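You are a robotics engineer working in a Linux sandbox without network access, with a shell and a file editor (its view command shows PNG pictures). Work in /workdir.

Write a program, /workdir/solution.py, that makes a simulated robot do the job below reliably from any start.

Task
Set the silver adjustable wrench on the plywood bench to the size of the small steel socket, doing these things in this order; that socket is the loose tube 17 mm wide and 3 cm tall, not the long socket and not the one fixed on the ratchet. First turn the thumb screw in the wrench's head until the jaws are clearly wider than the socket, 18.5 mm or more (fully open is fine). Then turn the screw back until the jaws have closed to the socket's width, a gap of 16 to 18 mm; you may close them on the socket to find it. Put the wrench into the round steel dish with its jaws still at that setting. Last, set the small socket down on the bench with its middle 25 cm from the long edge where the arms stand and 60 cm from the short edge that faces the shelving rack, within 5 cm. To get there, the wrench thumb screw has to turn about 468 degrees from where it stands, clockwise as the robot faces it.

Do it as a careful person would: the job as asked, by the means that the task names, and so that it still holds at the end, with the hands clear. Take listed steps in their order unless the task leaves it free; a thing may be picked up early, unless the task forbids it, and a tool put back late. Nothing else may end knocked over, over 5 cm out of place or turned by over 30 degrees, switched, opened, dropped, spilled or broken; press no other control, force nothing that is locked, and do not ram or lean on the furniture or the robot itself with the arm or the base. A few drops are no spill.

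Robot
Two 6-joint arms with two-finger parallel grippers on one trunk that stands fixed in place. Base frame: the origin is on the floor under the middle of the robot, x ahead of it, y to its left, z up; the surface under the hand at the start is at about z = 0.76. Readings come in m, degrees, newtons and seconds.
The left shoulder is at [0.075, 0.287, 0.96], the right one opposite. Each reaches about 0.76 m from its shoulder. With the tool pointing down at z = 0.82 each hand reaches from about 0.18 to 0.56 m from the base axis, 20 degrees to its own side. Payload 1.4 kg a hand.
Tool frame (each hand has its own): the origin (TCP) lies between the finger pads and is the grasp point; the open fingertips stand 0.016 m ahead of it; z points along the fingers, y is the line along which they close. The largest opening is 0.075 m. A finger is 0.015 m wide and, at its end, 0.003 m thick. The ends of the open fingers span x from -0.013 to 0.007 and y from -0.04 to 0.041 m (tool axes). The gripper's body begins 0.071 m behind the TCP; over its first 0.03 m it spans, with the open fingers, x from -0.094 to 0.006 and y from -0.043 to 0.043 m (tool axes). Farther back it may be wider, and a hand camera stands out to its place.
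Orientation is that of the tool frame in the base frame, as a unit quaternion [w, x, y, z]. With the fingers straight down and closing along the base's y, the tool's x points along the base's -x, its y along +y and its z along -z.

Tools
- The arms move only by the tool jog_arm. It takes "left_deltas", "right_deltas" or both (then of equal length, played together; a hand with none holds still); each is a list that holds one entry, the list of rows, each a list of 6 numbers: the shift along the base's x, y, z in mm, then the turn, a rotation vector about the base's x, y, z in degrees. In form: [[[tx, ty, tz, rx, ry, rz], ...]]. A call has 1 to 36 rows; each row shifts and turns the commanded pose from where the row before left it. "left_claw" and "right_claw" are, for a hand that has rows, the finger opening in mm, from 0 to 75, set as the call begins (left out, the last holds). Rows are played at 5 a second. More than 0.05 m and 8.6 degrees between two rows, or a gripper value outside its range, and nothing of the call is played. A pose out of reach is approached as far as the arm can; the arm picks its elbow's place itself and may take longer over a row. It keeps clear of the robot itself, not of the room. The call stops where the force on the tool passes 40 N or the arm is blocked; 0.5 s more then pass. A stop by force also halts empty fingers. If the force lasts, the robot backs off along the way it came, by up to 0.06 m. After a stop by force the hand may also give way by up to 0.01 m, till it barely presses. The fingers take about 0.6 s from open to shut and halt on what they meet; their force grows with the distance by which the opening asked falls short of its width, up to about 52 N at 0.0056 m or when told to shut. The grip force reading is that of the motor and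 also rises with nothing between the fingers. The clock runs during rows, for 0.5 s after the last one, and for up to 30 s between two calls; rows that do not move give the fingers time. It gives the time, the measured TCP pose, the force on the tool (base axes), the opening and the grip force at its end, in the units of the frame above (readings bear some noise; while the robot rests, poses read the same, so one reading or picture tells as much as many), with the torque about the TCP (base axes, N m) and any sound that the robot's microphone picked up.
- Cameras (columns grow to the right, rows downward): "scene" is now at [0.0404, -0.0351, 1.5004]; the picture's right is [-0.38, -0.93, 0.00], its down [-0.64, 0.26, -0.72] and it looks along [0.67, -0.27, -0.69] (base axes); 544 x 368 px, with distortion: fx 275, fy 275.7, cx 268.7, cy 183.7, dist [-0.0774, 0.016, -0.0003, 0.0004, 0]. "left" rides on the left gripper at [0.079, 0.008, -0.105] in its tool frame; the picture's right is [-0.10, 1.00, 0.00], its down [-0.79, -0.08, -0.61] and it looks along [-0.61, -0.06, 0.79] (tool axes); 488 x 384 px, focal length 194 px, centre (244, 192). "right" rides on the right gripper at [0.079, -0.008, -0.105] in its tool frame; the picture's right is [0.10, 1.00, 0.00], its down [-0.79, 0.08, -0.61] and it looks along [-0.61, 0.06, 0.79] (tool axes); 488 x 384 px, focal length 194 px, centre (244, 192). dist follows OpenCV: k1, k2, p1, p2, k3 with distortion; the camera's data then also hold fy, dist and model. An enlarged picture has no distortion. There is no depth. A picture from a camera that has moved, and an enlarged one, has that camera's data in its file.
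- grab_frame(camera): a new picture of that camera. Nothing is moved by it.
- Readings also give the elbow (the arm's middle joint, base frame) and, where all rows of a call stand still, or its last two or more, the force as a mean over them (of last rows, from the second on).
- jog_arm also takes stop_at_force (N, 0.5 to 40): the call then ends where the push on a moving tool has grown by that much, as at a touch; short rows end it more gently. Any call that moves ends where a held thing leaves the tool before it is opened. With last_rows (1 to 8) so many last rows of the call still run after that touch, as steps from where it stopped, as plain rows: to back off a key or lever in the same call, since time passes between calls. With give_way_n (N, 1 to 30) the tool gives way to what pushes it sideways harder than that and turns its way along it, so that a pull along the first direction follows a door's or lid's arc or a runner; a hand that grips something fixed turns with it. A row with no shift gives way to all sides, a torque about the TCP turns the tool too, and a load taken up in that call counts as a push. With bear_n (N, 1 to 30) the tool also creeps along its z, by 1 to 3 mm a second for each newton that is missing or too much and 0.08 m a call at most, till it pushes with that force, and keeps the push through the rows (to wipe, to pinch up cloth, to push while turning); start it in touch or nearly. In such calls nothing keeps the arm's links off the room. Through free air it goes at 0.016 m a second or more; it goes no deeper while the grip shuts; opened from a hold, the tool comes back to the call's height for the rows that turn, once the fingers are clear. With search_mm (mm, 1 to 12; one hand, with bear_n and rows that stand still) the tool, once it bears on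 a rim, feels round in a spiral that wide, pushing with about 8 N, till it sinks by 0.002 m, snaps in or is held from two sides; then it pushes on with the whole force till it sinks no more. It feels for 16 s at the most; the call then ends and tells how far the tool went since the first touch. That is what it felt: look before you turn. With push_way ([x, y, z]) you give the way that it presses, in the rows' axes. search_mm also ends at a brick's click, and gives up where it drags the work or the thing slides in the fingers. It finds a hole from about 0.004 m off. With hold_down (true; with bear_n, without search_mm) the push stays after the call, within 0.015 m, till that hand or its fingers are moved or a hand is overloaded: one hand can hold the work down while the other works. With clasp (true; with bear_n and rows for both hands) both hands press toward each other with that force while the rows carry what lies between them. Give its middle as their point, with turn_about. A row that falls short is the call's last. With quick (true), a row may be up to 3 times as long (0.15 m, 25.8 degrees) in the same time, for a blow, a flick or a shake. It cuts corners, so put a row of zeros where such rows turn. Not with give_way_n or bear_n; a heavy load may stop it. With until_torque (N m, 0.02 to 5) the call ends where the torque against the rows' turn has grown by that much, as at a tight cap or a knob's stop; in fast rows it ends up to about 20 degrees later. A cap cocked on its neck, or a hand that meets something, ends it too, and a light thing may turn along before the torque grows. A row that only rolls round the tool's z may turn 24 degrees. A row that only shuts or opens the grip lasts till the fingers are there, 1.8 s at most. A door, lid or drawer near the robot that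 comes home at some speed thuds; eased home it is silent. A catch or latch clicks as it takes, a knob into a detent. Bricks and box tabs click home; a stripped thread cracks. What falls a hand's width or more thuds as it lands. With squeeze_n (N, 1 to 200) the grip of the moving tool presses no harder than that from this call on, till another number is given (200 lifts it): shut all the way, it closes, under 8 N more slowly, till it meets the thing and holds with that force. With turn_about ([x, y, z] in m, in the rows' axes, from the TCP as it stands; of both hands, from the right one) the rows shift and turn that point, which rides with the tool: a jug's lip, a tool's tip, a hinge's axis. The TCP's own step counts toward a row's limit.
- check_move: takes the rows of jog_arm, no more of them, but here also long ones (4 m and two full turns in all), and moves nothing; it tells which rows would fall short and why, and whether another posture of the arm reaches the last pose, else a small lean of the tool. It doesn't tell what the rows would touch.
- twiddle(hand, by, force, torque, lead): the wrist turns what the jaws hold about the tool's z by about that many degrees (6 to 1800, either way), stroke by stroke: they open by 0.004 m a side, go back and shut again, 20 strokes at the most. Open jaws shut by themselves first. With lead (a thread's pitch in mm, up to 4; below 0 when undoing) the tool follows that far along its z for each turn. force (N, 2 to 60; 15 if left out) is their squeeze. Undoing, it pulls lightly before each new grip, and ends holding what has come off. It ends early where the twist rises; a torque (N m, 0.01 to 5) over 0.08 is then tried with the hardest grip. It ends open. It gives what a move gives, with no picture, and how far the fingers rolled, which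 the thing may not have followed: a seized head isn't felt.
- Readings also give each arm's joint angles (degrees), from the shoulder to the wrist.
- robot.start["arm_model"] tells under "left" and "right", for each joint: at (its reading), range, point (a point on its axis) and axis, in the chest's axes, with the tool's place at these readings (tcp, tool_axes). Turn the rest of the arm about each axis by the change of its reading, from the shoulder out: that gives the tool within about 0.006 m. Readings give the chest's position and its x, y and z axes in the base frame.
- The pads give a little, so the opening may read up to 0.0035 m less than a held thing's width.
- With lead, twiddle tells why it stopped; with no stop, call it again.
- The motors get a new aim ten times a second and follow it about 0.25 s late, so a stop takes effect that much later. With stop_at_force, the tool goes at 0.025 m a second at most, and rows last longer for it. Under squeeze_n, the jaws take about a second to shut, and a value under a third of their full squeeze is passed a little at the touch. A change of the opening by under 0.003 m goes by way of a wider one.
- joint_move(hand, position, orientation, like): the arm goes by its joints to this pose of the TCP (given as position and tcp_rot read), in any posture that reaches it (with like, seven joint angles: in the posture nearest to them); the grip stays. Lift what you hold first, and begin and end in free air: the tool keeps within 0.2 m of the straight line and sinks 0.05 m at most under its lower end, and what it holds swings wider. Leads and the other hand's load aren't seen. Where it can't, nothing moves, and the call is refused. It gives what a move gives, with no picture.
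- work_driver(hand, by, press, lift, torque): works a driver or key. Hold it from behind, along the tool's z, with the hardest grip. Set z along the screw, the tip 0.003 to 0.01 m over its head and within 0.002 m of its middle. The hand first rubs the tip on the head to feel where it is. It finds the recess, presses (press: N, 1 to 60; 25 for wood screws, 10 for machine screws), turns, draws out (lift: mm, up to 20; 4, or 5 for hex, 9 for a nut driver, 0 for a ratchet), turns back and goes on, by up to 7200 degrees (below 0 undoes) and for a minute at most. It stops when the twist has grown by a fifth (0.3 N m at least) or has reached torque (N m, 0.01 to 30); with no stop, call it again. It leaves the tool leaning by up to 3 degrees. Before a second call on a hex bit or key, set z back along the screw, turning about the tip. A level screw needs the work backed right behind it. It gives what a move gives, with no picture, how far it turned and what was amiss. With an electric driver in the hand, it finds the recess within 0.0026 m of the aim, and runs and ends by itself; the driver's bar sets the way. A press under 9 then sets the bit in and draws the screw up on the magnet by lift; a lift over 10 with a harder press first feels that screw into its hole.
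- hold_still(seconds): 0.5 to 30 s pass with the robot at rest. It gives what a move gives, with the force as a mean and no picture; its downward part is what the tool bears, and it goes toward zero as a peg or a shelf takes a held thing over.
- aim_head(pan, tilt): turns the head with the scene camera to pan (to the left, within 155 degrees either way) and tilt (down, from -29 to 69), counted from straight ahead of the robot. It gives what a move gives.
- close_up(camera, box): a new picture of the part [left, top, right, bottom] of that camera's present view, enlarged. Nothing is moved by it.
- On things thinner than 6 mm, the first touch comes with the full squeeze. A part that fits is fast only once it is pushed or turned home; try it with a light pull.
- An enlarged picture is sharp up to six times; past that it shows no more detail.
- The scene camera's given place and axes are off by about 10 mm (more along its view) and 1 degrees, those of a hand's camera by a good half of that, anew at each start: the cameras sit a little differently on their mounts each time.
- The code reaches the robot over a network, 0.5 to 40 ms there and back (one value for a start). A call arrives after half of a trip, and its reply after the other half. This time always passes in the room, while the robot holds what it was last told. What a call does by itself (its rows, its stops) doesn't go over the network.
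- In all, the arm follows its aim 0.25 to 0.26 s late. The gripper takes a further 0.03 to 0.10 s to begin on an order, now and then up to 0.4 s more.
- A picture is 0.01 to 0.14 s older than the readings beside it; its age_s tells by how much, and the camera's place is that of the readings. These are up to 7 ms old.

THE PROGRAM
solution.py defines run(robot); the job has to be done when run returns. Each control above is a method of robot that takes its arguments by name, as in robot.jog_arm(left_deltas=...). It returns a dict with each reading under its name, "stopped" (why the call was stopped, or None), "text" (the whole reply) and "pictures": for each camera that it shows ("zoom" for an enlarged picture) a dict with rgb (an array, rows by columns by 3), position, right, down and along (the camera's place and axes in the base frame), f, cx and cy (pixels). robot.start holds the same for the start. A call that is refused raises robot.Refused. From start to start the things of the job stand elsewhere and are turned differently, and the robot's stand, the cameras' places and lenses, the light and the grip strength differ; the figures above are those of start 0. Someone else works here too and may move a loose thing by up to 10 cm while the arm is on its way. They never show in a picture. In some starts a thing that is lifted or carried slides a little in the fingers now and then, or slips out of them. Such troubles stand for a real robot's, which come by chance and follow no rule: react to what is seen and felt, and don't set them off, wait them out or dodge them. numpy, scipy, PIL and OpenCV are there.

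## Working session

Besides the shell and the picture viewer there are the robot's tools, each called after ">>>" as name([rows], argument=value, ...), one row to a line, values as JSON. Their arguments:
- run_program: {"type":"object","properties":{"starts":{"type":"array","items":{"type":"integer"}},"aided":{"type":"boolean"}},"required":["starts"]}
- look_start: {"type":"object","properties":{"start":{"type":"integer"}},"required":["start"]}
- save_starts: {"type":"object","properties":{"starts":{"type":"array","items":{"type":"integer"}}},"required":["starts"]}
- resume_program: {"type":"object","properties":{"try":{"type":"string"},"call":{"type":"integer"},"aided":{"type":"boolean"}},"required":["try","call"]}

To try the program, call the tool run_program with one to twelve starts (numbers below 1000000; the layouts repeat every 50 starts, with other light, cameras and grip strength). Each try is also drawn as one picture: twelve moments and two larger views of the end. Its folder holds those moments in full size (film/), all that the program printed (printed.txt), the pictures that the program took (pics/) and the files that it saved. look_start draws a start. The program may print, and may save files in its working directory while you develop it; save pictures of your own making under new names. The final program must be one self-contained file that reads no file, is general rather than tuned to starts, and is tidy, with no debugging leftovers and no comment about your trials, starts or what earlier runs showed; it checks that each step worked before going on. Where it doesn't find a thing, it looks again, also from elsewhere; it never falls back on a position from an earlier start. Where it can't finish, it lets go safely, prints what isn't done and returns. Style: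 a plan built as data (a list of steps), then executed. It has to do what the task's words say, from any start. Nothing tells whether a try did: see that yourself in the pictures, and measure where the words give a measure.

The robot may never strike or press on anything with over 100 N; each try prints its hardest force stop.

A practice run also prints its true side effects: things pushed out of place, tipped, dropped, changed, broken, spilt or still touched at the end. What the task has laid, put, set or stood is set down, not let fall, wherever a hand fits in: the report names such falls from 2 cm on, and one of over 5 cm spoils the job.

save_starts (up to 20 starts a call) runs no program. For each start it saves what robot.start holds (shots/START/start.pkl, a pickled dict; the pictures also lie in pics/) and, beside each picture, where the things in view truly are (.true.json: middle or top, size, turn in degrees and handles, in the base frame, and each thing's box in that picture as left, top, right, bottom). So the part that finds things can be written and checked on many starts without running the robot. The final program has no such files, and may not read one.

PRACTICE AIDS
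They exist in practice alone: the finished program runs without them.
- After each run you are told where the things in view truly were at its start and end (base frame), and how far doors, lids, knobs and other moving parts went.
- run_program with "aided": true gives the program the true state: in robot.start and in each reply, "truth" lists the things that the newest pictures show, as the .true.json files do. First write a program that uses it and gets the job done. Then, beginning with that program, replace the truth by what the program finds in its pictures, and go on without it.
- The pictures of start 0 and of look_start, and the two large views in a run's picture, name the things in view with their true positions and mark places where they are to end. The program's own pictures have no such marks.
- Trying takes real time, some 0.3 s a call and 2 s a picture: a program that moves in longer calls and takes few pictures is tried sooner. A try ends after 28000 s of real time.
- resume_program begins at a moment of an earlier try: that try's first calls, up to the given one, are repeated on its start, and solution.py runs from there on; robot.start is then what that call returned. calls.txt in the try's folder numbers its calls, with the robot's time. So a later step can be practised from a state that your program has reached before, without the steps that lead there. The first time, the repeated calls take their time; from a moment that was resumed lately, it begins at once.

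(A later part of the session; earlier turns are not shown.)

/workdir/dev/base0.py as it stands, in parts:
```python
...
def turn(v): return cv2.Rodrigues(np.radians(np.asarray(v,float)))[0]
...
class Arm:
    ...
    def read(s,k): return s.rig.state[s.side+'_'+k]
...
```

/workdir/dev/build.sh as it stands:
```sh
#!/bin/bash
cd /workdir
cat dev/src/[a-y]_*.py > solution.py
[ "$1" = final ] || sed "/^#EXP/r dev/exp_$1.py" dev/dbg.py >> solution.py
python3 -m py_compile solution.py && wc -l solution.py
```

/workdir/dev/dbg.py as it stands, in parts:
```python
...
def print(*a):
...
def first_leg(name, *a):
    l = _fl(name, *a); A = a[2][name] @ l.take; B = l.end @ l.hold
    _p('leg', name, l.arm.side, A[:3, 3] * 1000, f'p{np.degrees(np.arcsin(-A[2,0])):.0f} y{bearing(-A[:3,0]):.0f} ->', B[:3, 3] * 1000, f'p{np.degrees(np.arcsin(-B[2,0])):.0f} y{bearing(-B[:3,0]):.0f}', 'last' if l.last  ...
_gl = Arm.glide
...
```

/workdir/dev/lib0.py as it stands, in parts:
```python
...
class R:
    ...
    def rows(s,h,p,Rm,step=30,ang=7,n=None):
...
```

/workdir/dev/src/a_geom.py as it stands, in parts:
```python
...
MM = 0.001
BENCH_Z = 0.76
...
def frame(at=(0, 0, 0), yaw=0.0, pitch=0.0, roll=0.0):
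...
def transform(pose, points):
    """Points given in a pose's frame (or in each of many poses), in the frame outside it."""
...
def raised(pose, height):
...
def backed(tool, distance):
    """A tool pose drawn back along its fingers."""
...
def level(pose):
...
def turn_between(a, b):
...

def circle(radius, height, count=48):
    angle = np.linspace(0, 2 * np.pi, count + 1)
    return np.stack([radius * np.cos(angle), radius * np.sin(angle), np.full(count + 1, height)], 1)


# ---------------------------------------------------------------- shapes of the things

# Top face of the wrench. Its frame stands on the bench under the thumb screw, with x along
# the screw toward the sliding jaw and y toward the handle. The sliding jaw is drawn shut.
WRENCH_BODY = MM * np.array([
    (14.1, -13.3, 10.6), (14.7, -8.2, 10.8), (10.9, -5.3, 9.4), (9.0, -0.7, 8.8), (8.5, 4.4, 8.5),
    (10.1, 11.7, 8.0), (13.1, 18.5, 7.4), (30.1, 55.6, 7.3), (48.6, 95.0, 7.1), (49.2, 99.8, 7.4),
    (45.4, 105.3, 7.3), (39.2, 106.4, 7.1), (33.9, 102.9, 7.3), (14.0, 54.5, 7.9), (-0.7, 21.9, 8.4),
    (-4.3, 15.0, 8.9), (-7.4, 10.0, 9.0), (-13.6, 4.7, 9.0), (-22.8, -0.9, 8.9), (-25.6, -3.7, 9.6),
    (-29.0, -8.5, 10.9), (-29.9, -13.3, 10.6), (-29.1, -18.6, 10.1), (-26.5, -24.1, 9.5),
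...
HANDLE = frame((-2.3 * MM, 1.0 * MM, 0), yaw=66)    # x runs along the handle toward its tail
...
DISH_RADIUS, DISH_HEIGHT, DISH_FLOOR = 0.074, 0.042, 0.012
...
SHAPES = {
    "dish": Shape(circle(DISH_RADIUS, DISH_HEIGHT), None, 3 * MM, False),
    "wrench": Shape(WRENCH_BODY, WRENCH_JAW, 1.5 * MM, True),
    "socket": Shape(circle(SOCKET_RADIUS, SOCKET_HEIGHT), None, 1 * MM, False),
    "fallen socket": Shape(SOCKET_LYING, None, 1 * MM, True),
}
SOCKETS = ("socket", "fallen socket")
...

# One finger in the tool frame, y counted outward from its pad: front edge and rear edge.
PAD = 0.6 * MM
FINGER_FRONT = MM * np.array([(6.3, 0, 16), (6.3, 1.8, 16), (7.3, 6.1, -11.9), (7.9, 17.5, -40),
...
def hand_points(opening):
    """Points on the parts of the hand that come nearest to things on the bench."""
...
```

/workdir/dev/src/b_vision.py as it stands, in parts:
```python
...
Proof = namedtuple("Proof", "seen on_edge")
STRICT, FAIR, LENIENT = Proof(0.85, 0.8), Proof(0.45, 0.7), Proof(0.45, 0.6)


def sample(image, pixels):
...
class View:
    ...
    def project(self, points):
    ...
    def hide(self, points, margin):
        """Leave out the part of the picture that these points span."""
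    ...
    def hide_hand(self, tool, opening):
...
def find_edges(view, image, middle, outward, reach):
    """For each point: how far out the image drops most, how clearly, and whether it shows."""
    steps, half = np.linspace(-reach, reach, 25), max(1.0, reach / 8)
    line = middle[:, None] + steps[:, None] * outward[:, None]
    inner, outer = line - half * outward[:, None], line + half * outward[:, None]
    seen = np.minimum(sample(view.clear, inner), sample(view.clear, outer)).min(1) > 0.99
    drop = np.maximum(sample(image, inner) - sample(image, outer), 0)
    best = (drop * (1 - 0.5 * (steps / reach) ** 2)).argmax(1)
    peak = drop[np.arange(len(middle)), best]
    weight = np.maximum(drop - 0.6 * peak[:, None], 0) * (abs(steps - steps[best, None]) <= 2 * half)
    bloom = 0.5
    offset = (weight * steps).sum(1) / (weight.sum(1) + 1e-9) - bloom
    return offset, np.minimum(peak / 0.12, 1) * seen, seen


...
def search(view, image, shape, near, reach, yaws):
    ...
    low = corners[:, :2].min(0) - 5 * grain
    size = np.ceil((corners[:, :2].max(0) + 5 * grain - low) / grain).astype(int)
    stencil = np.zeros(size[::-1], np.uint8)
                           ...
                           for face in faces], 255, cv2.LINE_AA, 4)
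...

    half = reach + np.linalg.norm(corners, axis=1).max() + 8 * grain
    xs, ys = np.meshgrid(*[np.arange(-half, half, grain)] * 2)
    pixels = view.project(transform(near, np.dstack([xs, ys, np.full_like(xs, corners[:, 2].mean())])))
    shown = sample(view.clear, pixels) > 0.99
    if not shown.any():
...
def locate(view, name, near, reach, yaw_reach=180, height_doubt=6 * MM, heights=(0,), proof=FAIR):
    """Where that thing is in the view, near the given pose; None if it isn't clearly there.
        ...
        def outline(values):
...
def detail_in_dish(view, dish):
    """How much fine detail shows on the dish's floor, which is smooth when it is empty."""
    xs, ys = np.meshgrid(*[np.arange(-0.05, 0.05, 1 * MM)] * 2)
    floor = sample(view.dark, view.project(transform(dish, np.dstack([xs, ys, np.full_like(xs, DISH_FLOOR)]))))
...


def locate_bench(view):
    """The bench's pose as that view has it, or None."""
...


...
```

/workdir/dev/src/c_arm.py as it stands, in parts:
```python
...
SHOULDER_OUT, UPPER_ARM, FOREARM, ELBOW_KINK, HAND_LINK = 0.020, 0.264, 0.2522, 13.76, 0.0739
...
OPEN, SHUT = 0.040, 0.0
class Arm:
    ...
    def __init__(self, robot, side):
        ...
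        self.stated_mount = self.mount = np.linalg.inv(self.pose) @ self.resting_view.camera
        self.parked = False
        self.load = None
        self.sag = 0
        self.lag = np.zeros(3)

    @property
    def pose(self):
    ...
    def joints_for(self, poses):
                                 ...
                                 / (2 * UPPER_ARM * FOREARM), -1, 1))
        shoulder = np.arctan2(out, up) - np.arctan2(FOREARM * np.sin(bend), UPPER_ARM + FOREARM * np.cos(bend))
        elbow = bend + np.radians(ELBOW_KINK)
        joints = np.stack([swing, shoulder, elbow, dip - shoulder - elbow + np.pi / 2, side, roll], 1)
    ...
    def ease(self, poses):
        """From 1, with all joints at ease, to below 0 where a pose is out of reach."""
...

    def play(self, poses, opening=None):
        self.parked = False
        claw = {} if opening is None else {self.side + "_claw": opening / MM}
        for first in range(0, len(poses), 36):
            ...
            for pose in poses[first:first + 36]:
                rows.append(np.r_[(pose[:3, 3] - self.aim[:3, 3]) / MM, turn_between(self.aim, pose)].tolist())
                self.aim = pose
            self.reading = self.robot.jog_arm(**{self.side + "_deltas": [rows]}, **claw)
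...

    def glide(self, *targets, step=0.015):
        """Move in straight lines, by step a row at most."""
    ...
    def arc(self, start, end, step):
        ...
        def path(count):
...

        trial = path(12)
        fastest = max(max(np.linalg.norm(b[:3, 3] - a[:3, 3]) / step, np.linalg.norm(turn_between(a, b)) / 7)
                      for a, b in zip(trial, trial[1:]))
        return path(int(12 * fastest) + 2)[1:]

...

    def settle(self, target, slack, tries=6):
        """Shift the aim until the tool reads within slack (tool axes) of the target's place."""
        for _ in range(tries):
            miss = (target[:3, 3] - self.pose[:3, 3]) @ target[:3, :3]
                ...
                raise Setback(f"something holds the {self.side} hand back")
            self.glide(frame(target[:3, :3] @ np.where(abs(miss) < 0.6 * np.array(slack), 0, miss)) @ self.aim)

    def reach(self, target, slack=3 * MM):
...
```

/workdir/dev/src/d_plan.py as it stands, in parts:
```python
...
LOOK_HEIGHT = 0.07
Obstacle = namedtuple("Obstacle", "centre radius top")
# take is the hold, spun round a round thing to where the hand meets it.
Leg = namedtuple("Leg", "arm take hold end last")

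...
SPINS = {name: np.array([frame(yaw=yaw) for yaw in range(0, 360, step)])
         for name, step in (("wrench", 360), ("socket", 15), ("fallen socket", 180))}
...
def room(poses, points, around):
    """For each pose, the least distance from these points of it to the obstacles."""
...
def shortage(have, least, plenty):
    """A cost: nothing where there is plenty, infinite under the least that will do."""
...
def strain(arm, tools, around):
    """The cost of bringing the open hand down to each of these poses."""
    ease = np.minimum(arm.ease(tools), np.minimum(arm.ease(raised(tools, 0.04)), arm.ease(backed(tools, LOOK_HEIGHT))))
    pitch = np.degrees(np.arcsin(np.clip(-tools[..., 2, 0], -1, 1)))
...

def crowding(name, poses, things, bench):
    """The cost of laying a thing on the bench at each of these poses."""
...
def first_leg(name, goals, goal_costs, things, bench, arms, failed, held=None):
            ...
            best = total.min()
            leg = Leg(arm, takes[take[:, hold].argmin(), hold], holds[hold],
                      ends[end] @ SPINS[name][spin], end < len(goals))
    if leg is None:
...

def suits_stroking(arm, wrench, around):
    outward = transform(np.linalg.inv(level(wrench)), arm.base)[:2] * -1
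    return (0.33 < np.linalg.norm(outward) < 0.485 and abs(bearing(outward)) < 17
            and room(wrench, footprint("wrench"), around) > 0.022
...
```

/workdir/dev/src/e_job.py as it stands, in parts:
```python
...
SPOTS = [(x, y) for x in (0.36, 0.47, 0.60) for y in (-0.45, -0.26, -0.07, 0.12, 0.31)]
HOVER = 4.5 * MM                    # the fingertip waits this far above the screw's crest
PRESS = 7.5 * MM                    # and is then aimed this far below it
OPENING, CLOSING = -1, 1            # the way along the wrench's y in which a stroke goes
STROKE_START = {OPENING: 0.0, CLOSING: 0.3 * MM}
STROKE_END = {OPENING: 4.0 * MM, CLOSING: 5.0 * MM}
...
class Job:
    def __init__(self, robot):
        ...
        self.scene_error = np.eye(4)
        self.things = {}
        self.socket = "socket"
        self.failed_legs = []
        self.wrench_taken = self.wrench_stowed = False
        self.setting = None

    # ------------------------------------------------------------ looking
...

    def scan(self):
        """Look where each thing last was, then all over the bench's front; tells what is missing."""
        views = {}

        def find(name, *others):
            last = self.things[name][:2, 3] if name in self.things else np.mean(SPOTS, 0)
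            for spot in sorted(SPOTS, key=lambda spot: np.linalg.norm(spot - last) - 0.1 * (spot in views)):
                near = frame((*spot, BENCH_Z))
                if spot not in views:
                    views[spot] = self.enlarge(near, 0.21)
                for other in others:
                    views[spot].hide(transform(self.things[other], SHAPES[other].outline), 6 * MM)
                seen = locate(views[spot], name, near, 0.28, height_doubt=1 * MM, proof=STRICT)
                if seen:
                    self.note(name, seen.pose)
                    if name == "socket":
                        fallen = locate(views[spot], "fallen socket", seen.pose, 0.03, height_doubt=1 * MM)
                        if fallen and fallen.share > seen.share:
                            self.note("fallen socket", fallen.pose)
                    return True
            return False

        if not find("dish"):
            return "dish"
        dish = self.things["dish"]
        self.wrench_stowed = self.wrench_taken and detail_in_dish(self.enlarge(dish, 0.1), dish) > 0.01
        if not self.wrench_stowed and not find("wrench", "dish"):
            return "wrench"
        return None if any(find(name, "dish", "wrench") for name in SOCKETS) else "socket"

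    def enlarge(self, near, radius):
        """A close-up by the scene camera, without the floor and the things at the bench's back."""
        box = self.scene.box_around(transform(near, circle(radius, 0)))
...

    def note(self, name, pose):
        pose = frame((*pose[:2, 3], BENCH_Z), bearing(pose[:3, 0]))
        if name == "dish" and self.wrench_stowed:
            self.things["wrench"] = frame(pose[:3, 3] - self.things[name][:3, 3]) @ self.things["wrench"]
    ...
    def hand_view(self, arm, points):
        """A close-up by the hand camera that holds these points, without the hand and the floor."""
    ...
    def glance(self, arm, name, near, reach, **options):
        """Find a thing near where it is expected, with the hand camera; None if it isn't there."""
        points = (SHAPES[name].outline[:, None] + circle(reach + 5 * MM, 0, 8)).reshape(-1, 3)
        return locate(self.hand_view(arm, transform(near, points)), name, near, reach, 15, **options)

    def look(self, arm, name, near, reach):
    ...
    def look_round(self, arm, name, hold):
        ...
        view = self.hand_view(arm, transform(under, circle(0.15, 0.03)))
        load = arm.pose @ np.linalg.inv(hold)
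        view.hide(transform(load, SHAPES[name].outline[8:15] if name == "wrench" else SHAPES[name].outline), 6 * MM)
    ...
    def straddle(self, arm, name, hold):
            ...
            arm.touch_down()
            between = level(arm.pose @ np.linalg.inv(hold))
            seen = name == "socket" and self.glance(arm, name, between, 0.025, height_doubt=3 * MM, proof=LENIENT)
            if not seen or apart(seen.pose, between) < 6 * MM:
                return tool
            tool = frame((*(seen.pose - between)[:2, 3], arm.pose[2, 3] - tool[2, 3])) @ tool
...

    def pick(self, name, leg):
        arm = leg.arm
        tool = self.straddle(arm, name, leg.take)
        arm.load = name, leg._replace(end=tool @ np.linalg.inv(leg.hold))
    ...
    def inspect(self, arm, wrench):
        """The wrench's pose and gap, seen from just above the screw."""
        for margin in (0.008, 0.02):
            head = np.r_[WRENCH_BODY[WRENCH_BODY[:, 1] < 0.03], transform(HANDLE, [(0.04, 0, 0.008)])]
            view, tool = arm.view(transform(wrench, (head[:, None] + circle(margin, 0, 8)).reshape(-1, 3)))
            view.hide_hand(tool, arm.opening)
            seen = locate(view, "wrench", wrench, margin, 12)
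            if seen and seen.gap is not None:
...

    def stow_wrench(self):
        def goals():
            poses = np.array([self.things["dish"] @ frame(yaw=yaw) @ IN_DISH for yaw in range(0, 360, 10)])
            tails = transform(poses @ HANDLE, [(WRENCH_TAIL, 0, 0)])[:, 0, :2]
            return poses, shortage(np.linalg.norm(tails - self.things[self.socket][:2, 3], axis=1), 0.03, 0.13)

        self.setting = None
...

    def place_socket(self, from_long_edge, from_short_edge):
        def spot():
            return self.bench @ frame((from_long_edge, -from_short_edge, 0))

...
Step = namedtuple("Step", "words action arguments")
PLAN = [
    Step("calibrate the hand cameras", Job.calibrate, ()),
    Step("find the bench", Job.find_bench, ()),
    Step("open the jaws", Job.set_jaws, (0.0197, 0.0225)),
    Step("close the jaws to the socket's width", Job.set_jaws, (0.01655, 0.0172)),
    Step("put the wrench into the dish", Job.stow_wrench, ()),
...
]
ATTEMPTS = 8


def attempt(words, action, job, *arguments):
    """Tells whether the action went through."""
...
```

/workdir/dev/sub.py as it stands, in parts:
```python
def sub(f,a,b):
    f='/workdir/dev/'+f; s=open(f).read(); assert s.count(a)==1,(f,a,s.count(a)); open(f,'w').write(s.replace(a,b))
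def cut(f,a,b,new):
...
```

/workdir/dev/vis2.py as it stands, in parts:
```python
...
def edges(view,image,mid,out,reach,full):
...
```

```bash
cd /workdir/dev; cp -r src src_024; cat > /tmp/e.py <<'E'
import sys; sys.path.insert(0,'/workdir/dev')
from sub import sub,cut
A,B,C,D,E='src/a_geom.py','src/b_vision.py','src/c_arm.py','src/d_plan.py','src/e_job.py'
sub(A,'''def circle(radius, height, count=48):
    angle = np.linspace(0, 2 * np.pi, count + 1)
    return np.stack([radius * np.cos(angle), radius * np.sin(angle), np.full(count + 1, height)], 1)
''','''def circle(radius, height, count=48):
    angle = np.linspace(0, 2 * np.pi, count + 1)
    return np.stack([radius * np.cos(angle), radius * np.sin(angle), np.full(count + 1, height)], 1)


def grid(half, step, height):
    """A level square of points about the origin: rows x columns x 3."""
    xs, ys = np.meshgrid(*[np.arange(-half, half, step)] * 2)
    return np.dstack([xs, ys, np.full_like(xs, height)])


def widened(points, margin):
    return (points[:, None] + circle(margin, 0, 8)).reshape(-1, 3)
''')
sub(A,'''# One finger in the tool frame, y counted outward from its pad: front edge and rear edge.
''','''# One finger in the tool frame, y counted outward from behind its pad: front edge and rear edge.
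''')
sub(B,'''    xs, ys = np.meshgrid(*[np.arange(-half, half, grain)] * 2)
    pixels = view.project(transform(near, np.dstack([xs, ys, np.full_like(xs, corners[:, 2].mean())])))
''','''    pixels = view.project(transform(near, grid(half, grain, corners[:, 2].mean())))
''')
cut(B,'''    xs, ys = np.meshgrid(*[np.arange(-0.05, 0.05, 1 * MM)] * 2)''','''def locate_bench''','''    points = grid(0.05, 1 * MM, DISH_FLOOR)
    floor = sample(view.dark, view.project(transform(dish, points)))
    middle = np.linalg.norm(points[..., :2], axis=2) < 0.038
    return np.percentile(abs(floor - cv2.medianBlur(floor, 5))[middle], 95)


''')
sub(B,'''    bloom = 0.5
    offset = (weight * steps).sum(1) / (weight.sum(1) + 1e-9) - bloom
''','''    offset = (weight * steps).sum(1) / (weight.sum(1) + 1e-9) - BLOOM
''')
sub(B,'''Proof(0.45, 0.6)
''','''Proof(0.45, 0.6)
BLOOM = 0.5     # pixels by which an edge shows outside its true place
''')
sub(C,'''        shoulder = np.arctan2(out, up) - np.arctan2(FOREARM * np.sin(bend), UPPER_ARM + FOREARM * np.cos(bend))
''','''        shoulder = np.arctan2(out, up) - np.arctan2(np.sin(bend), UPPER_ARM / FOREARM + np.cos(bend))
''')
sub(C,'''        self.parked = False
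        self.load = None
        self.sag = 0
        self.lag = np.zeros(3)
''','''        self.parked = False
        self.load = None            # the name of what it holds, and the leg that puts it back
        self.sag = 0                # how much lower the loaded hand is than it reads
        self.lag = np.zeros(3)      # how far the tool trails its aim when it comes down
''')
sub(C,'''    def play(self, poses, opening=None):
''','''    def play(self, poses, opening=None):
        """Aim the tool at these poses in turn."""
''')
sub(C,'''                rows.append(np.r_[(pose[:3, 3] - self.aim[:3, 3]) / MM, turn_between(self.aim, pose)].tolist())
''','''                shift = (pose[:3, 3] - self.aim[:3, 3]) / MM
                rows.append(np.r_[shift, turn_between(self.aim, pose)].tolist())
''')
sub(C,'''        trial = path(12)
        fastest = max(max(np.linalg.norm(b[:3, 3] - a[:3, 3]) / step, np.linalg.norm(turn_between(a, b)) / 7)
                      for a, b in zip(trial, trial[1:]))
''','''        coarse = path(12)
        fastest = max(max(np.linalg.norm((b - a)[:3, 3]) / step, np.linalg.norm(turn_between(a, b)) / 7)
                      for a, b in zip(coarse, coarse[1:]))
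''')
sub(C,'''            self.glide(frame(target[:3, :3] @ np.where(abs(miss) < 0.6 * np.array(slack), 0, miss)) @ self.aim)
''','''            miss[abs(miss) < 0.6 * slack] = 0
            self.glide(frame(target[:3, :3] @ miss) @ self.aim)
''')
sub(C,'''    def settle(self, target, slack, tries=6):''','''    def settle(self, target, slack):''')
sub(C,'''        for _ in range(tries):''','''        for _ in range(6):''')
sub(C,'''    def glide(self, *targets, step=0.015):''','''    def glide(self, *targets, step=0.015):''')
sub(D,'''# take is the hold, spun round a round thing to where the hand meets it.
Leg = namedtuple("Leg", "arm take hold end last")''','''# One carry by one arm to the pose end. Take is the hold, spun round a round thing to meet the hand.
Leg = namedtuple("Leg", "arm take hold end")''')
sub(D,'''            leg = Leg(arm, takes[take[:, hold].argmin(), hold], holds[hold],
                      ends[end] @ SPINS[name][spin], end < len(goals))''','''            leg = Leg(arm, takes[take[:, hold].argmin(), hold], holds[hold], ends[end] @ SPINS[name][spin])''')
cut(D,'''    ease = np.minimum(arm.ease(tools)''','''def crowding''','''    ease = np.min([arm.ease(poses) for poses in (tools, raised(tools, 0.04), backed(tools, LOOK_HEIGHT))], 0)
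    pitch = np.degrees(np.arcsin(np.clip(-tools[..., 2, 0], -1, 1)))
    cost = shortage(ease, 0, 1) + shortage(np.minimum(38 - pitch, pitch + 27), 0, 15) / 2
    possible = np.isfinite(cost)
    cost[possible] += shortage(room(tools[possible], hand_points(OPEN), around), 0.006, 0.035)
    return cost


''')
sub(D,'''def suits_stroking(arm, wrench, around):
''','''def suits_stroking(arm, wrench, around):
    """Whether the wrench lies about as in a work place of this arm, with room round it."""
''')
sub(E,'''HOVER = 4.5 * MM                    # the fingertip waits this far above the screw's crest
PRESS = 7.5 * MM                    # and is then aimed this far below it
OPENING, CLOSING = -1, 1            # the way along the wrench's y in which a stroke goes
''','''HOVER = 4.5 * MM            # the fingertip waits this far above the screw's crest
PRESS = 7.5 * MM            # and is then aimed this far below it
OPENING, CLOSING = -1, 1    # the way along the wrench's y in which a stroke goes
''')
sub(E,'''        self.things = {}
        self.socket = "socket"
        self.failed_legs = []
        self.wrench_taken = self.wrench_stowed = False
        self.setting = None
''','''        self.things = {}            # poses by name, as last seen
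        self.socket = "socket"      # which of SOCKETS it is at present
        self.failed_legs = []
        self.wrench_taken = self.wrench_stowed = False
        self.setting = None         # the arm that is at the screw, and the wrench's pose for it
''')
cut(E,'''    def scan(self):''','''    def enlarge(''','''    def scan(self):
        """Find the things in the scene camera's present view; tells what is missing."""
        views = {}
        if not self.find("dish", views):
            return "dish"
        dish = self.things["dish"]
        self.wrench_stowed = self.wrench_taken and detail_in_dish(self.enlarge(dish, 0.1), dish) > 0.01
        if not self.wrench_stowed and not self.find("wrench", views, "dish"):
            return "wrench"
        return None if any(self.find(name, views, "dish", "wrench") for name in SOCKETS) else "socket"

    def find(self, name, views, *others):
        """Look where a thing last was, then all over the bench's front, leaving the others out."""
        last = self.things[name][:2, 3] if name in self.things else np.mean(SPOTS, 0)
        for spot in sorted(SPOTS, key=lambda spot: np.linalg.norm(spot - last) - 0.1 * (spot in views)):
            near = frame((*spot, BENCH_Z))
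            if spot not in views:
                views[spot] = self.enlarge(near, 0.21)
            view = views[spot]
            for other in others:
                view.hide(transform(self.things[other], SHAPES[other].outline), 6 * MM)
            seen = locate(view, name, near, 0.28, height_doubt=1 * MM, proof=STRICT)
            if seen and name == "socket":
                fallen = locate(view, "fallen socket", seen.pose, 0.03, height_doubt=1 * MM)
                if fallen and fallen.share > seen.share:
                    name, seen = "fallen socket", fallen
            if seen:
                self.note(name, seen.pose)
                return True
        return False

''')
sub(E,'''    def note(self, name, pose):
''','''    def note(self, name, pose):
        """Remember where on the bench a thing is."""
''')
sub(E,'''        points = (SHAPES[name].outline[:, None] + circle(reach + 5 * MM, 0, 8)).reshape(-1, 3)
        return locate(self.hand_view(arm, transform(near, points)), name, near, reach, 15, **options)
''','''        view = self.hand_view(arm, transform(near, widened(SHAPES[name].outline, reach + 5 * MM)))
        return locate(view, name, near, reach, 15, **options)
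''')
cut(E,'''        load = arm.pose @ np.linalg.inv(hold)''','''            if seen:
                self.note(other''','''        load = WRENCH_BODY[WRENCH_BODY[:, 1] > 0.02] if name == "wrench" else SHAPES[name].outline
        view.hide(transform(arm.pose @ np.linalg.inv(hold), load), 6 * MM)
        names = []
        for other, proof in (("dish", FAIR), (self.socket, STRICT)):
            seen = other != name and locate(view, other, under, 0.16, proof=proof)
''')
sub(E,'''            seen = name == "socket" and self.glance(arm, name, between, 0.025, height_doubt=3 * MM, proof=LENIENT)
''','''            if name != "socket":
                return tool
            seen = self.glance(arm, name, between, 0.025, height_doubt=3 * MM, proof=LENIENT)
''')
sub(E,'''            between = level(arm.pose @ np.linalg.inv(hold))
            if name != "socket":
                return tool
''','''            if name != "socket":
                return tool
            between = level(arm.pose @ np.linalg.inv(hold))
''')
sub(E,'''        for margin in (0.008, 0.02):
            head = np.r_[WRENCH_BODY[WRENCH_BODY[:, 1] < 0.03], transform(HANDLE, [(0.04, 0, 0.008)])]
            view, tool = arm.view(transform(wrench, (head[:, None] + circle(margin, 0, 8)).reshape(-1, 3)))
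            view.hide_hand(tool, arm.opening)
''','''        head = np.r_[WRENCH_BODY[WRENCH_BODY[:, 1] < 0.03], transform(HANDLE, [(0.04, 0, 0.008)])]
        for margin in (0.008, 0.02):
            view = self.hand_view(arm, transform(wrench, widened(head, margin)))
''')
sub(E,'''            return poses, shortage(np.linalg.norm(tails - self.things[self.socket][:2, 3], axis=1), 0.03, 0.13)
''','''            from_socket = np.linalg.norm(tails - self.things[self.socket][:2, 3], axis=1)
            return poses, shortage(from_socket, 0.03, 0.13)
''')
sub(E,'''    def stow_wrench(self):
''','''    def stow_wrench(self):
        """Move the wrench until the scene camera shows it in the dish."""
''')
sub(E,'''    def place_socket(self, from_long_edge, from_short_edge):
''','''    def place_socket(self, from_long_edge, from_short_edge):
        """Move the socket until the scene camera shows it that far from the bench's edges."""
''')
sub(E,'''    def pick(self, name, leg):
''','''    def pick(self, name, leg):
        """Grip a thing. Closing lifts leaning fingers off the bench, so they close in two stages."""
''')
cut(E,'''def attempt(words''',None,'''def attempt(step, job):
    """Tells whether the step went through."""
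    try:
        step.action(job, *step.arguments)
        return True
    except (Setback, job.robot.Refused) as trouble:
        print(f"Setback while trying to {step.words}: {trouble}")
        return False


def carry_out(step, job):
    """Try a step until it goes through, letting go after each setback; tells whether it did."""
    for _ in range(ATTEMPTS):
        if attempt(step, job):
            return True
        for _ in range(ATTEMPTS):
            if attempt(LET_GO, job):
                break
    return False


def run(robot):
    job = Job(robot)
    for index, step in enumerate(PLAN):
        if not carry_out(step, job):
            print("Not done: " + "; ".join(left.words for left in PLAN[index:]))
            return
    print("Done.")
''')
sub(E,'''ATTEMPTS = 8
''','''LET_GO = Step("let go", Job.let_go, ())
ATTEMPTS = 8
''')
sub('dbg.py',""", 'last' if l.last else 'VIA'""","")
E
python3 /tmp/e.py; ./build.sh final; awk 'length>109' src/*.py; python3 - <<'E'
import numpy as np
exec(open('/workdir/solution.py').read())
print(WRENCH_BODY[8:15]*1000, WRENCH_BODY[WRENCH_BODY[:, 1] > 0.02]*1000)
E
sed -n '/def let_go/,/self.park()/p' src/e_job.py
```

```text
1160 solution.py
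[[ 48.6  95.    7.1]
 [ 49.2  99.8   7.4]
 [ 45.4 105.3   7.3]
 [ 39.2 106.4   7.1]
 [ 33.9 102.9   7.3]
 [ 14.   54.5   7.9]
 [ -0.7  21.9   8.4]] [[ 30.1  55.6   7.3]
 [ 48.6  95.    7.1]
 [ 49.2  99.8   7.4]
 [ 45.4 105.3   7.3]
 [ 39.2 106.4   7.1]
 [ 33.9 102.9   7.3]
 [ 14.   54.5   7.9]
 [ -0.7  21.9   8.4]]
    def let_go(self):
        """Set whatever a hand still holds down where it came from, and take both hands away."""
        self.setting = None
        for arm in self.arms:
            if arm.load and arm.opening > 0.004:
                name, back = arm.load
                if apart(arm.pose, back.end @ back.hold) > 0.02:
                    self.carry(name, back)
                arm.touch_down()
                self.release(arm)
            arm.load = None
        self.park()
```

```bash
cd /workdir/dev; ./build.sh
```

```text
1307 solution.py
```

>>> run_program(starts=[411,416,418,423,424,425,427,428,429,430,432,434], aided=true)

```text
start 411: the program ran to its end; ended at 269 s after 249 calls; force stops 0; side effects: none; picture: runs/025_start411/film.png
truly, at the start (base frame, m): adjustable wrench middle [0.459, 0.155, 0.765], turned -126.0 degrees; steel parts dish middle [0.425, -0.161, 0.781], turned 44.0 degrees; small 7/16 inch socket middle [0.366, -0.015, 0.774], turned -47.0 degrees; plywood bench top top [0.5, 0.06, 0.76], turned -90.0 degrees; wrench sliding jaw middle [0.436, 0.102, 0.766], slid to 0.0157 (shut 0.0, open 0.022)
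truly, at the end (base frame, m): adjustable wrench middle [0.446, -0.185, 0.796], turned 138.0 degrees; steel parts dish middle [0.425, -0.161, 0.781], turned 44.0 degrees; small 7/16 inch socket middle [0.523, 0.218, 0.774], turned 12.0 degrees; plywood bench top top [0.5, 0.06, 0.76], turned -90.0 degrees; wrench sliding jaw middle [0.396, -0.158, 0.781], slid to 0.0171 (shut 0.0, open 0.022)
truly, parts that move: wrench sliding jaw slides from 0 (shut) to 22 (open) mm: 15.7 at the start, 15.7 to 19.9 on the way, 17.1 at the end; wrench thumb screw turns from 0 (shut) to 2276 (open) degrees: 1657.1 at the start, 1657.1 to 2109.6 on the way, 1809.2 at the end; pipe repair clamp sprung half turns from 0 (shut) to 60 (open) degrees: 16.4 at the start, 16.4 to 16.4 on the way, 16.4 at the end
269 Done.

start 416: the program ran to its end; ended at 354 s after 322 calls; force stops 0; side effects: none; picture: runs/025_start416/film.png
truly, at the start (base frame, m): adjustable wrench middle [0.476, 0.131, 0.765], turned -147.0 degrees; steel parts dish middle [0.565, -0.128, 0.781], turned 93.0 degrees; small 7/16 inch socket middle [0.483, 0.014, 0.774], turned 79.0 degrees; plywood bench top top [0.5, 0.06, 0.76], turned -90.0 degrees; wrench sliding jaw middle [0.435, 0.09, 0.766], slid to 0.0157 (shut 0.0, open 0.022)
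truly, at the end (base frame, m): adjustable wrench middle [0.589, -0.125, 0.794], turned -165.0 degrees; steel parts dish middle [0.565, -0.128, 0.781], turned 93.0 degrees; small 7/16 inch socket middle [0.513, 0.22, 0.774], turned 110.0 degrees; plywood bench top top [0.5, 0.06, 0.76], turned -90.0 degrees
truly, parts that move: wrench sliding jaw slides from 0 (shut) to 22 (open) mm: 15.7 at the start, 15.7 to 20.7 on the way, 17.2 at the end; wrench thumb screw turns from 0 (shut) to 2276 (open) degrees: 1657.1 at the start, 1657.1 to 2190.7 on the way, 1820.5 at the end; hose connector release collar slides from 0 (shut) to 4 (open) mm: -0 at the start, -0 to -0 on the way, -0 at the end; red supply valve lever turns from 0 (shut) to 90 (open) degrees: 0 at the start, 0 to 0 on the way, 0 at the end; ratchet square drive turns from 0 (shut) to 360 (open) degrees: -0 at the start, -0 to -0 on the way, -0 at the end
354 Done.

start 418: the program ran to its end; ended at 319 s after 283 calls; force stops 0; side effects: none; picture: runs/025_start418/film.png
truly, at the start (base frame, m): wrench thumb screw middle [0.345, 0.009, 0.765], turned to 1657.1 degrees (shut 0.0, open 2276.0); adjustable wrench middle [0.365, 0.042, 0.765], turned -123.0 degrees; steel parts dish middle [0.394, -0.169, 0.781], turned 81.0 degrees; small 7/16 inch socket middle [0.526, -0.017, 0.774], turned -82.0 degrees; plywood bench top top [0.5, 0.01, 0.76], turned -90.0 degrees; wrench sliding jaw middle [0.344, -0.012, 0.766], slid to 0.0157 (shut 0.0, open 0.022)
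truly, at the end (base frame, m): wrench thumb screw middle [0.375, -0.169, 0.785], turned to 1776.6 degrees (shut 0.0, open 2276.0); adjustable wrench middle [0.413, -0.17, 0.794], turned 177.0 degrees; steel parts dish middle [0.394, -0.169, 0.781], turned 81.0 degrees; small 7/16 inch socket middle [0.514, 0.164, 0.774], turned -23.0 degrees; plywood bench top top [0.5, 0.01, 0.76], turned -90.0 degrees; wrench sliding jaw middle [0.357, -0.18, 0.781], slid to 0.0168 (shut 0.0, open 0.022)
truly, parts that move: wrench thumb screw turns from 0 (shut) to 2276 (open) degrees: 1657.1 at the start, 1657 to 2120 on the way, 1776.6 at the end; wrench sliding jaw slides from 0 (shut) to 22 (open) mm: 15.7 at the start, 15.6 to 20 on the way, 16.8 at the end; hose connector release collar slides from 0 (shut) to 4 (open) mm: -0 at the start, -0 to -0 on the way, -0 at the end
319 Done.

start 423: the program ran to its end; ended at 326 s after 292 calls; force stops 0; side effects: none; picture: runs/025_start423/film.png
truly, at the start (base frame, m): wrench thumb screw middle [0.29, 0.014, 0.765], turned to 1657.1 degrees (shut 0.0, open 2276.0); adjustable wrench middle [0.294, 0.052, 0.765], turned -97.0 degrees; steel parts dish middle [0.502, -0.151, 0.781], turned -39.0 degrees; small 7/16 inch socket middle [0.346, -0.099, 0.774], turned 109.0 degrees; plywood bench top top [0.5, -0.04, 0.76], turned -90.0 degrees; wrench sliding jaw middle [0.299, -0.006, 0.766], slid to 0.0157 (shut 0.0, open 0.022)
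truly, at the end (base frame, m): wrench thumb screw middle [0.485, -0.157, 0.785], turned to 1847.4 degrees (shut 0.0, open 2276.0); adjustable wrench middle [0.523, -0.156, 0.794], turned 179.0 degrees; steel parts dish middle [0.502, -0.151, 0.781], turned -39.0 degrees; small 7/16 inch socket middle [0.517, 0.125, 0.774], turned 143.0 degrees; plywood bench top top [0.5, -0.04, 0.76], turned -90.0 degrees
truly, parts that move: wrench thumb screw turns from 0 (shut) to 2276 (open) degrees: 1657.1 at the start, 1657 to 2144.8 on the way, 1847.4 at the end; wrench sliding jaw slides from 0 (shut) to 22 (open) mm: 15.7 at the start, 15.6 to 20.3 on the way, 17.4 at the end; hose connector release collar slides from 0 (shut) to 4 (open) mm: -0 at the start, -0 to -0 on the way, -0 at the end; red supply valve lever turns from 0 (shut) to 90 (open) degrees: 0 at the start, 0 to 0 on the way, 0 at the end; ratchet square drive turns from 0 (shut) to 360 (open) degrees: -0 at the start, -0 to -0 on the way, -0 at the end; pipe repair clamp sprung half turns from 0 (shut) to 60 (open) degrees: 16.4 at the start, 16.4 to 16.4 on the way, 16.4 at the end
326 Done.

start 424: the program ran to its end; ended at 336 s after 304 calls; force stops 0; side effects: none; picture: runs/025_start424/film.png
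truly, at the start (base frame, m): adjustable wrench middle [0.399, 0.038, 0.765], turned -48.0 degrees; steel parts dish middle [0.559, -0.235, 0.781], turned 11.0 degrees; small 7/16 inch socket middle [0.508, -0.006, 0.774], turned 76.0 degrees; plywood bench top top [0.5, 0.01, 0.76], turned -90.0 degrees
truly, at the end (base frame, m): adjustable wrench middle [0.581, -0.238, 0.794], turned -174.0 degrees; steel parts dish middle [0.559, -0.235, 0.781], turned 11.0 degrees; small 7/16 inch socket middle [0.51, 0.16, 0.774], turned 107.0 degrees; plywood bench top top [0.5, 0.01, 0.76], turned -90.0 degrees
truly, parts that move: wrench thumb screw turns from 0 (shut) to 2276 (open) degrees: 1657.1 at the start, 1657.1 to 2136.3 on the way, 1819.7 at the end; wrench sliding jaw slides from 0 (shut) to 22 (open) mm: 15.7 at the start, 15.6 to 20.2 on the way, 17.2 at the end; hose connector release collar slides from 0 (shut) to 4 (open) mm: -0 at the start, -0 to -0 on the way, -0 at the end; red supply valve lever turns from 0 (shut) to 90 (open) degrees: 0 at the start, 0 to 0 on the way, 0 at the end; blue bleed cock turns from 0 (shut) to 90 (open) degrees: 0 at the start, 0 to 0 on the way, 0 at the end; ratchet square drive turns from 0 (shut) to 360 (open) degrees: -0 at the start, -0 to -0 on the way, -0 at the end
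335 Done.

start 425: the program ran to its end; ended at 341 s after 303 calls; force stops 0; side effects: none; picture: runs/025_start425/film.png
truly, at the start (base frame, m): wrench thumb screw middle [0.377, 0.009, 0.765], turned to 1657.1 degrees (shut 0.0, open 2276.0); adjustable wrench middle [0.36, 0.044, 0.765], turned -65.0 degrees; steel parts dish middle [0.427, -0.269, 0.781], turned 85.0 degrees; small 7/16 inch socket middle [0.391, -0.155, 0.774], turned -143.0 degrees; plywood bench top top [0.45, 0.01, 0.76], turned -90.0 degrees; wrench sliding jaw middle [0.395, -0.003, 0.766], slid to 0.0157 (shut 0.0, open 0.022)
truly, at the end (base frame, m): wrench thumb screw middle [0.412, -0.27, 0.785], turned to 1795.0 degrees (shut 0.0, open 2276.0); adjustable wrench middle [0.45, -0.27, 0.794], turned 179.0 degrees; steel parts dish middle [0.427, -0.269, 0.781], turned 85.0 degrees; small 7/16 inch socket middle [0.474, 0.171, 0.774], turned -68.0 degrees; plywood bench top top [0.45, 0.01, 0.76], turned -90.0 degrees; wrench sliding jaw middle [0.395, -0.282, 0.781], slid to 0.017 (shut 0.0, open 0.022)
truly, parts that move: wrench thumb screw turns from 0 (shut) to 2276 (open) degrees: 1657.1 at the start, 1657.1 to 2160.5 on the way, 1795 at the end; wrench sliding jaw slides from 0 (shut) to 22 (open) mm: 15.7 at the start, 15.7 to 20.4 on the way, 17 at the end; hose connector release collar slides from 0 (shut) to 4 (open) mm: -0 at the start, -0 to -0 on the way, -0 at the end; red supply valve lever turns from 0 (shut) to 90 (open) degrees: 0 at the start, 0 to 0 on the way, 0 at the end; pipe repair clamp sprung half turns from 0 (shut) to 60 (open) degrees: 16.4 at the start, 16.4 to 16.4 on the way, 16.4 at the end
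340 Done.

start 427: the program ran to its end; ended at 321 s after 263 calls; force stops 0; side effects: none; picture: runs/025_start427/film.png
truly, at the start (base frame, m): adjustable wrench middle [0.468, 0.104, 0.765], turned -90.0 degrees; steel parts dish middle [0.497, -0.191, 0.781], turned 121.0 degrees; small 7/16 inch socket middle [0.293, -0.144, 0.774], turned 165.0 degrees; plywood bench top top [0.45, 0.01, 0.76], turned -90.0 degrees; wrench sliding jaw middle [0.48, 0.047, 0.766], slid to 0.0157 (shut 0.0, open 0.022)
truly, at the end (base frame, m): adjustable wrench middle [0.52, -0.195, 0.794], turned 174.0 degrees; steel parts dish middle [0.497, -0.191, 0.781], turned 121.0 degrees; small 7/16 inch socket middle [0.462, 0.18, 0.774], turned -32.0 degrees; plywood bench top top [0.45, 0.01, 0.76], turned -90.0 degrees
truly, parts that move: wrench sliding jaw slides from 0 (shut) to 22 (open) mm: 15.7 at the start, 15.6 to 20.2 on the way, 17.4 at the end; wrench thumb screw turns from 0 (shut) to 2276 (open) degrees: 1657.1 at the start, 1657.1 to 2140.2 on the way, 1840.9 at the end; hose connector release collar slides from 0 (shut) to 4 (open) mm: -0 at the start, -0 to -0 on the way, -0 at the end; red supply valve lever turns from 0 (shut) to 90 (open) degrees: 0 at the start, 0 to 0 on the way, 0 at the end; ratchet square drive turns from 0 (shut) to 360 (open) degrees: -0 at the start, -0 to -0 on the way, -0 at the end
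320 Done.

start 428: the program ran to its end; ended at 374 s after 338 calls; force stops 0; side effects: none; picture: runs/025_start428/film.png
truly, at the start (base frame, m): adjustable wrench middle [0.447, 0.033, 0.765], turned -84.0 degrees; steel parts dish middle [0.402, -0.269, 0.781], turned 133.0 degrees; small 7/16 inch socket middle [0.502, -0.001, 0.774], turned -95.0 degrees; plywood bench top top [0.5, 0.01, 0.76], turned -90.0 degrees
truly, at the end (base frame, m): wrench thumb screw middle [0.388, -0.274, 0.785], turned to 1831.1 degrees (shut 0.0, open 2276.0); adjustable wrench middle [0.426, -0.272, 0.794], turned -178.0 degrees; steel parts dish middle [0.402, -0.269, 0.781], turned 133.0 degrees; small 7/16 inch socket middle [0.522, 0.161, 0.774], turned -93.0 degrees; plywood bench top top [0.5, 0.01, 0.76], turned -90.0 degrees; wrench sliding jaw middle [0.371, -0.286, 0.781], slid to 0.0173 (shut 0.0, open 0.022)
truly, parts that move: wrench sliding jaw slides from 0 (shut) to 22 (open) mm: 15.7 at the start, 15.6 to 19.9 on the way, 17.3 at the end; wrench thumb screw turns from 0 (shut) to 2276 (open) degrees: 1657.1 at the start, 1656.9 to 2110.1 on the way, 1831.1 at the end; hose connector release collar slides from 0 (shut) to 4 (open) mm: -0 at the start, -0 to -0 on the way, -0 at the end; ratchet square drive turns from 0 (shut) to 360 (open) degrees: -0 at the start, -0 to -0 on the way, -0 at the end; pipe repair clamp sprung half turns from 0 (shut) to 60 (open) degrees: 16.4 at the start, 16.4 to 16.4 on the way, 16.4 at the end
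374 Done.

start 429: the program ran to its end; ended at 259 s after 227 calls; force stops 0; side effects: none; picture: runs/025_start429/film.png
truly, at the start (base frame, m): adjustable wrench middle [0.375, -0.017, 0.765], turned -90.0 degrees; steel parts dish middle [0.467, -0.327, 0.781], turned 74.0 degrees; small 7/16 inch socket middle [0.265, -0.116, 0.774], turned 100.0 degrees; plywood bench top top [0.45, -0.04, 0.76], turned -90.0 degrees; wrench sliding jaw middle [0.387, -0.074, 0.766], slid to 0.0157 (shut 0.0, open 0.022)
truly, at the end (base frame, m): wrench thumb screw middle [0.453, -0.33, 0.785], turned to 1821.2 degrees (shut 0.0, open 2276.0); adjustable wrench middle [0.491, -0.331, 0.794], turned 177.0 degrees; steel parts dish middle [0.467, -0.327, 0.781], turned 74.0 degrees; small 7/16 inch socket middle [0.462, 0.121, 0.774], turned 100.0 degrees; plywood bench top top [0.45, -0.04, 0.76], turned -90.0 degrees; wrench sliding jaw middle [0.435, -0.341, 0.781], slid to 0.0172 (shut 0.0, open 0.022)
truly, parts that move: wrench sliding jaw slides from 0 (shut) to 22 (open) mm: 15.7 at the start, 15.6 to 20.1 on the way, 17.2 at the end; wrench thumb screw turns from 0 (shut) to 2276 (open) degrees: 1657.1 at the start, 1657 to 2128.2 on the way, 1821.2 at the end; hose connector release collar slides from 0 (shut) to 4 (open) mm: -0 at the start, -0 to -0 on the way, -0 at the end; red supply valve lever turns from 0 (shut) to 90 (open) degrees: 0 at the start, 0 to 0 on the way, 0 at the end; blue bleed cock turns from 0 (shut) to 90 (open) degrees: 0 at the start, 0 to 0 on the way, 0 at the end; ratchet square drive turns from 0 (shut) to 360 (open) degrees: -0 at the start, -0 to -0 on the way, -0 at the end
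259 Done.

start 430: the program ran to its end; ended at 324 s after 287 calls; force stops 0; side effects: none; picture: runs/025_start430/film.png
truly, at the start (base frame, m): adjustable wrench middle [0.481, 0.166, 0.765], turned -76.0 degrees; steel parts dish middle [0.422, -0.136, 0.781], turned 163.0 degrees; small 7/16 inch socket middle [0.379, 0.07, 0.774], turned 96.0 degrees; plywood bench top top [0.5, 0.06, 0.76], turned -90.0 degrees
truly, at the end (base frame, m): adjustable wrench middle [0.433, -0.154, 0.794], turned 131.0 degrees; steel parts dish middle [0.422, -0.136, 0.781], turned 163.0 degrees; small 7/16 inch socket middle [0.519, 0.216, 0.774], turned 152.0 degrees; plywood bench top top [0.5, 0.06, 0.76], turned -90.0 degrees
truly, parts that move: wrench sliding jaw slides from 0 (shut) to 22 (open) mm: 15.7 at the start, 15.6 to 20 on the way, 16.5 at the end; wrench thumb screw turns from 0 (shut) to 2276 (open) degrees: 1657.1 at the start, 1657.1 to 2119.2 on the way, 1750 at the end; pipe repair clamp sprung half turns from 0 (shut) to 60 (open) degrees: 16.4 at the start, 16.4 to 16.4 on the way, 16.4 at the end
324 Done.

start 432: the program ran to its end; ended at 336 s after 294 calls; force stops 0; side effects: none; picture: runs/025_start432/film.png
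truly, at the start (base frame, m): adjustable wrench middle [0.452, 0.109, 0.765], turned -126.0 degrees; steel parts dish middle [0.412, -0.124, 0.781], turned -169.0 degrees; small 7/16 inch socket middle [0.283, 0.004, 0.774], turned 3.0 degrees; plywood bench top top [0.45, 0.06, 0.76], turned -90.0 degrees; wrench sliding jaw middle [0.428, 0.056, 0.766], slid to 0.0157 (shut 0.0, open 0.022)
truly, at the end (base frame, m): wrench thumb screw middle [0.34, -0.114, 0.785], turned to 1792.2 degrees (shut 0.0, open 2276.0); adjustable wrench middle [0.378, -0.114, 0.793], turned 178.0 degrees; steel parts dish middle [0.361, -0.11, 0.781], turned -169.0 degrees; small 7/16 inch socket middle [0.467, 0.208, 0.774], turned -10.0 degrees; plywood bench top top [0.45, 0.06, 0.76], turned -90.0 degrees; wrench sliding jaw middle [0.322, -0.125, 0.781], slid to 0.0169 (shut 0.0, open 0.022)
truly, parts that move: wrench sliding jaw slides from 0 (shut) to 22 (open) mm: 15.7 at the start, 15.6 to 20.1 on the way, 16.9 at the end; wrench thumb screw turns from 0 (shut) to 2276 (open) degrees: 1657.1 at the start, 1657.1 to 2130.1 on the way, 1792.2 at the end; spare repair clamp sprung half turns from 0 (shut) to 60 (open) degrees: 16.4 at the start, 16.4 to 16.4 on the way, 16.4 at the end; hose connector release collar slides from 0 (shut) to 4 (open) mm: -0 at the start, -0 to -0 on the way, -0 at the end; ratchet square drive turns from 0 (shut) to 360 (open) degrees: -0 at the start, -0 to -0 on the way, -0 at the end
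336 Done.

start 434: the program ran to its end; ended at 318 s after 277 calls; force stops 0; side effects: none; picture: runs/025_start434/film.png
truly, at the start (base frame, m): wrench thumb screw middle [0.307, 0.014, 0.765], turned to 1657.1 degrees (shut 0.0, open 2276.0); adjustable wrench middle [0.338, 0.038, 0.765], turned -143.0 degrees; steel parts dish middle [0.446, -0.204, 0.781], turned -47.0 degrees; small 7/16 inch socket middle [0.257, -0.076, 0.774], turned -107.0 degrees; plywood bench top top [0.45, 0.01, 0.76], turned -90.0 degrees; wrench sliding jaw middle [0.299, -0.006, 0.766], slid to 0.0157 (shut 0.0, open 0.022)
truly, at the end (base frame, m): wrench thumb screw middle [0.428, -0.206, 0.785], turned to 1773.0 degrees (shut 0.0, open 2276.0); adjustable wrench middle [0.466, -0.205, 0.794], turned 180.0 degrees; steel parts dish middle [0.446, -0.204, 0.781], turned -47.0 degrees; small 7/16 inch socket middle [0.455, 0.163, 0.774], turned -112.0 degrees; plywood bench top top [0.45, 0.01, 0.76], turned -90.0 degrees; wrench sliding jaw middle [0.411, -0.218, 0.781], slid to 0.0167 (shut 0.0, open 0.022)
truly, parts that move: wrench thumb screw turns from 0 (shut) to 2276 (open) degrees: 1657.1 at the start, 1656.3 to 2128.9 on the way, 1773 at the end; wrench sliding jaw slides from 0 (shut) to 22 (open) mm: 15.7 at the start, 15.6 to 20.1 on the way, 16.7 at the end; hose connector release collar slides from 0 (shut) to 4 (open) mm: -0 at the start, -0 to -0 on the way, -0 at the end; red supply valve lever turns from 0 (shut) to 90 (open) degrees: 0 at the start, 0 to 0 on the way, 0 at the end; ratchet square drive turns from 0 (shut) to 360 (open) degrees: -0 at the start, -0 to -0 on the way, -0 at the end
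318 Done.
```

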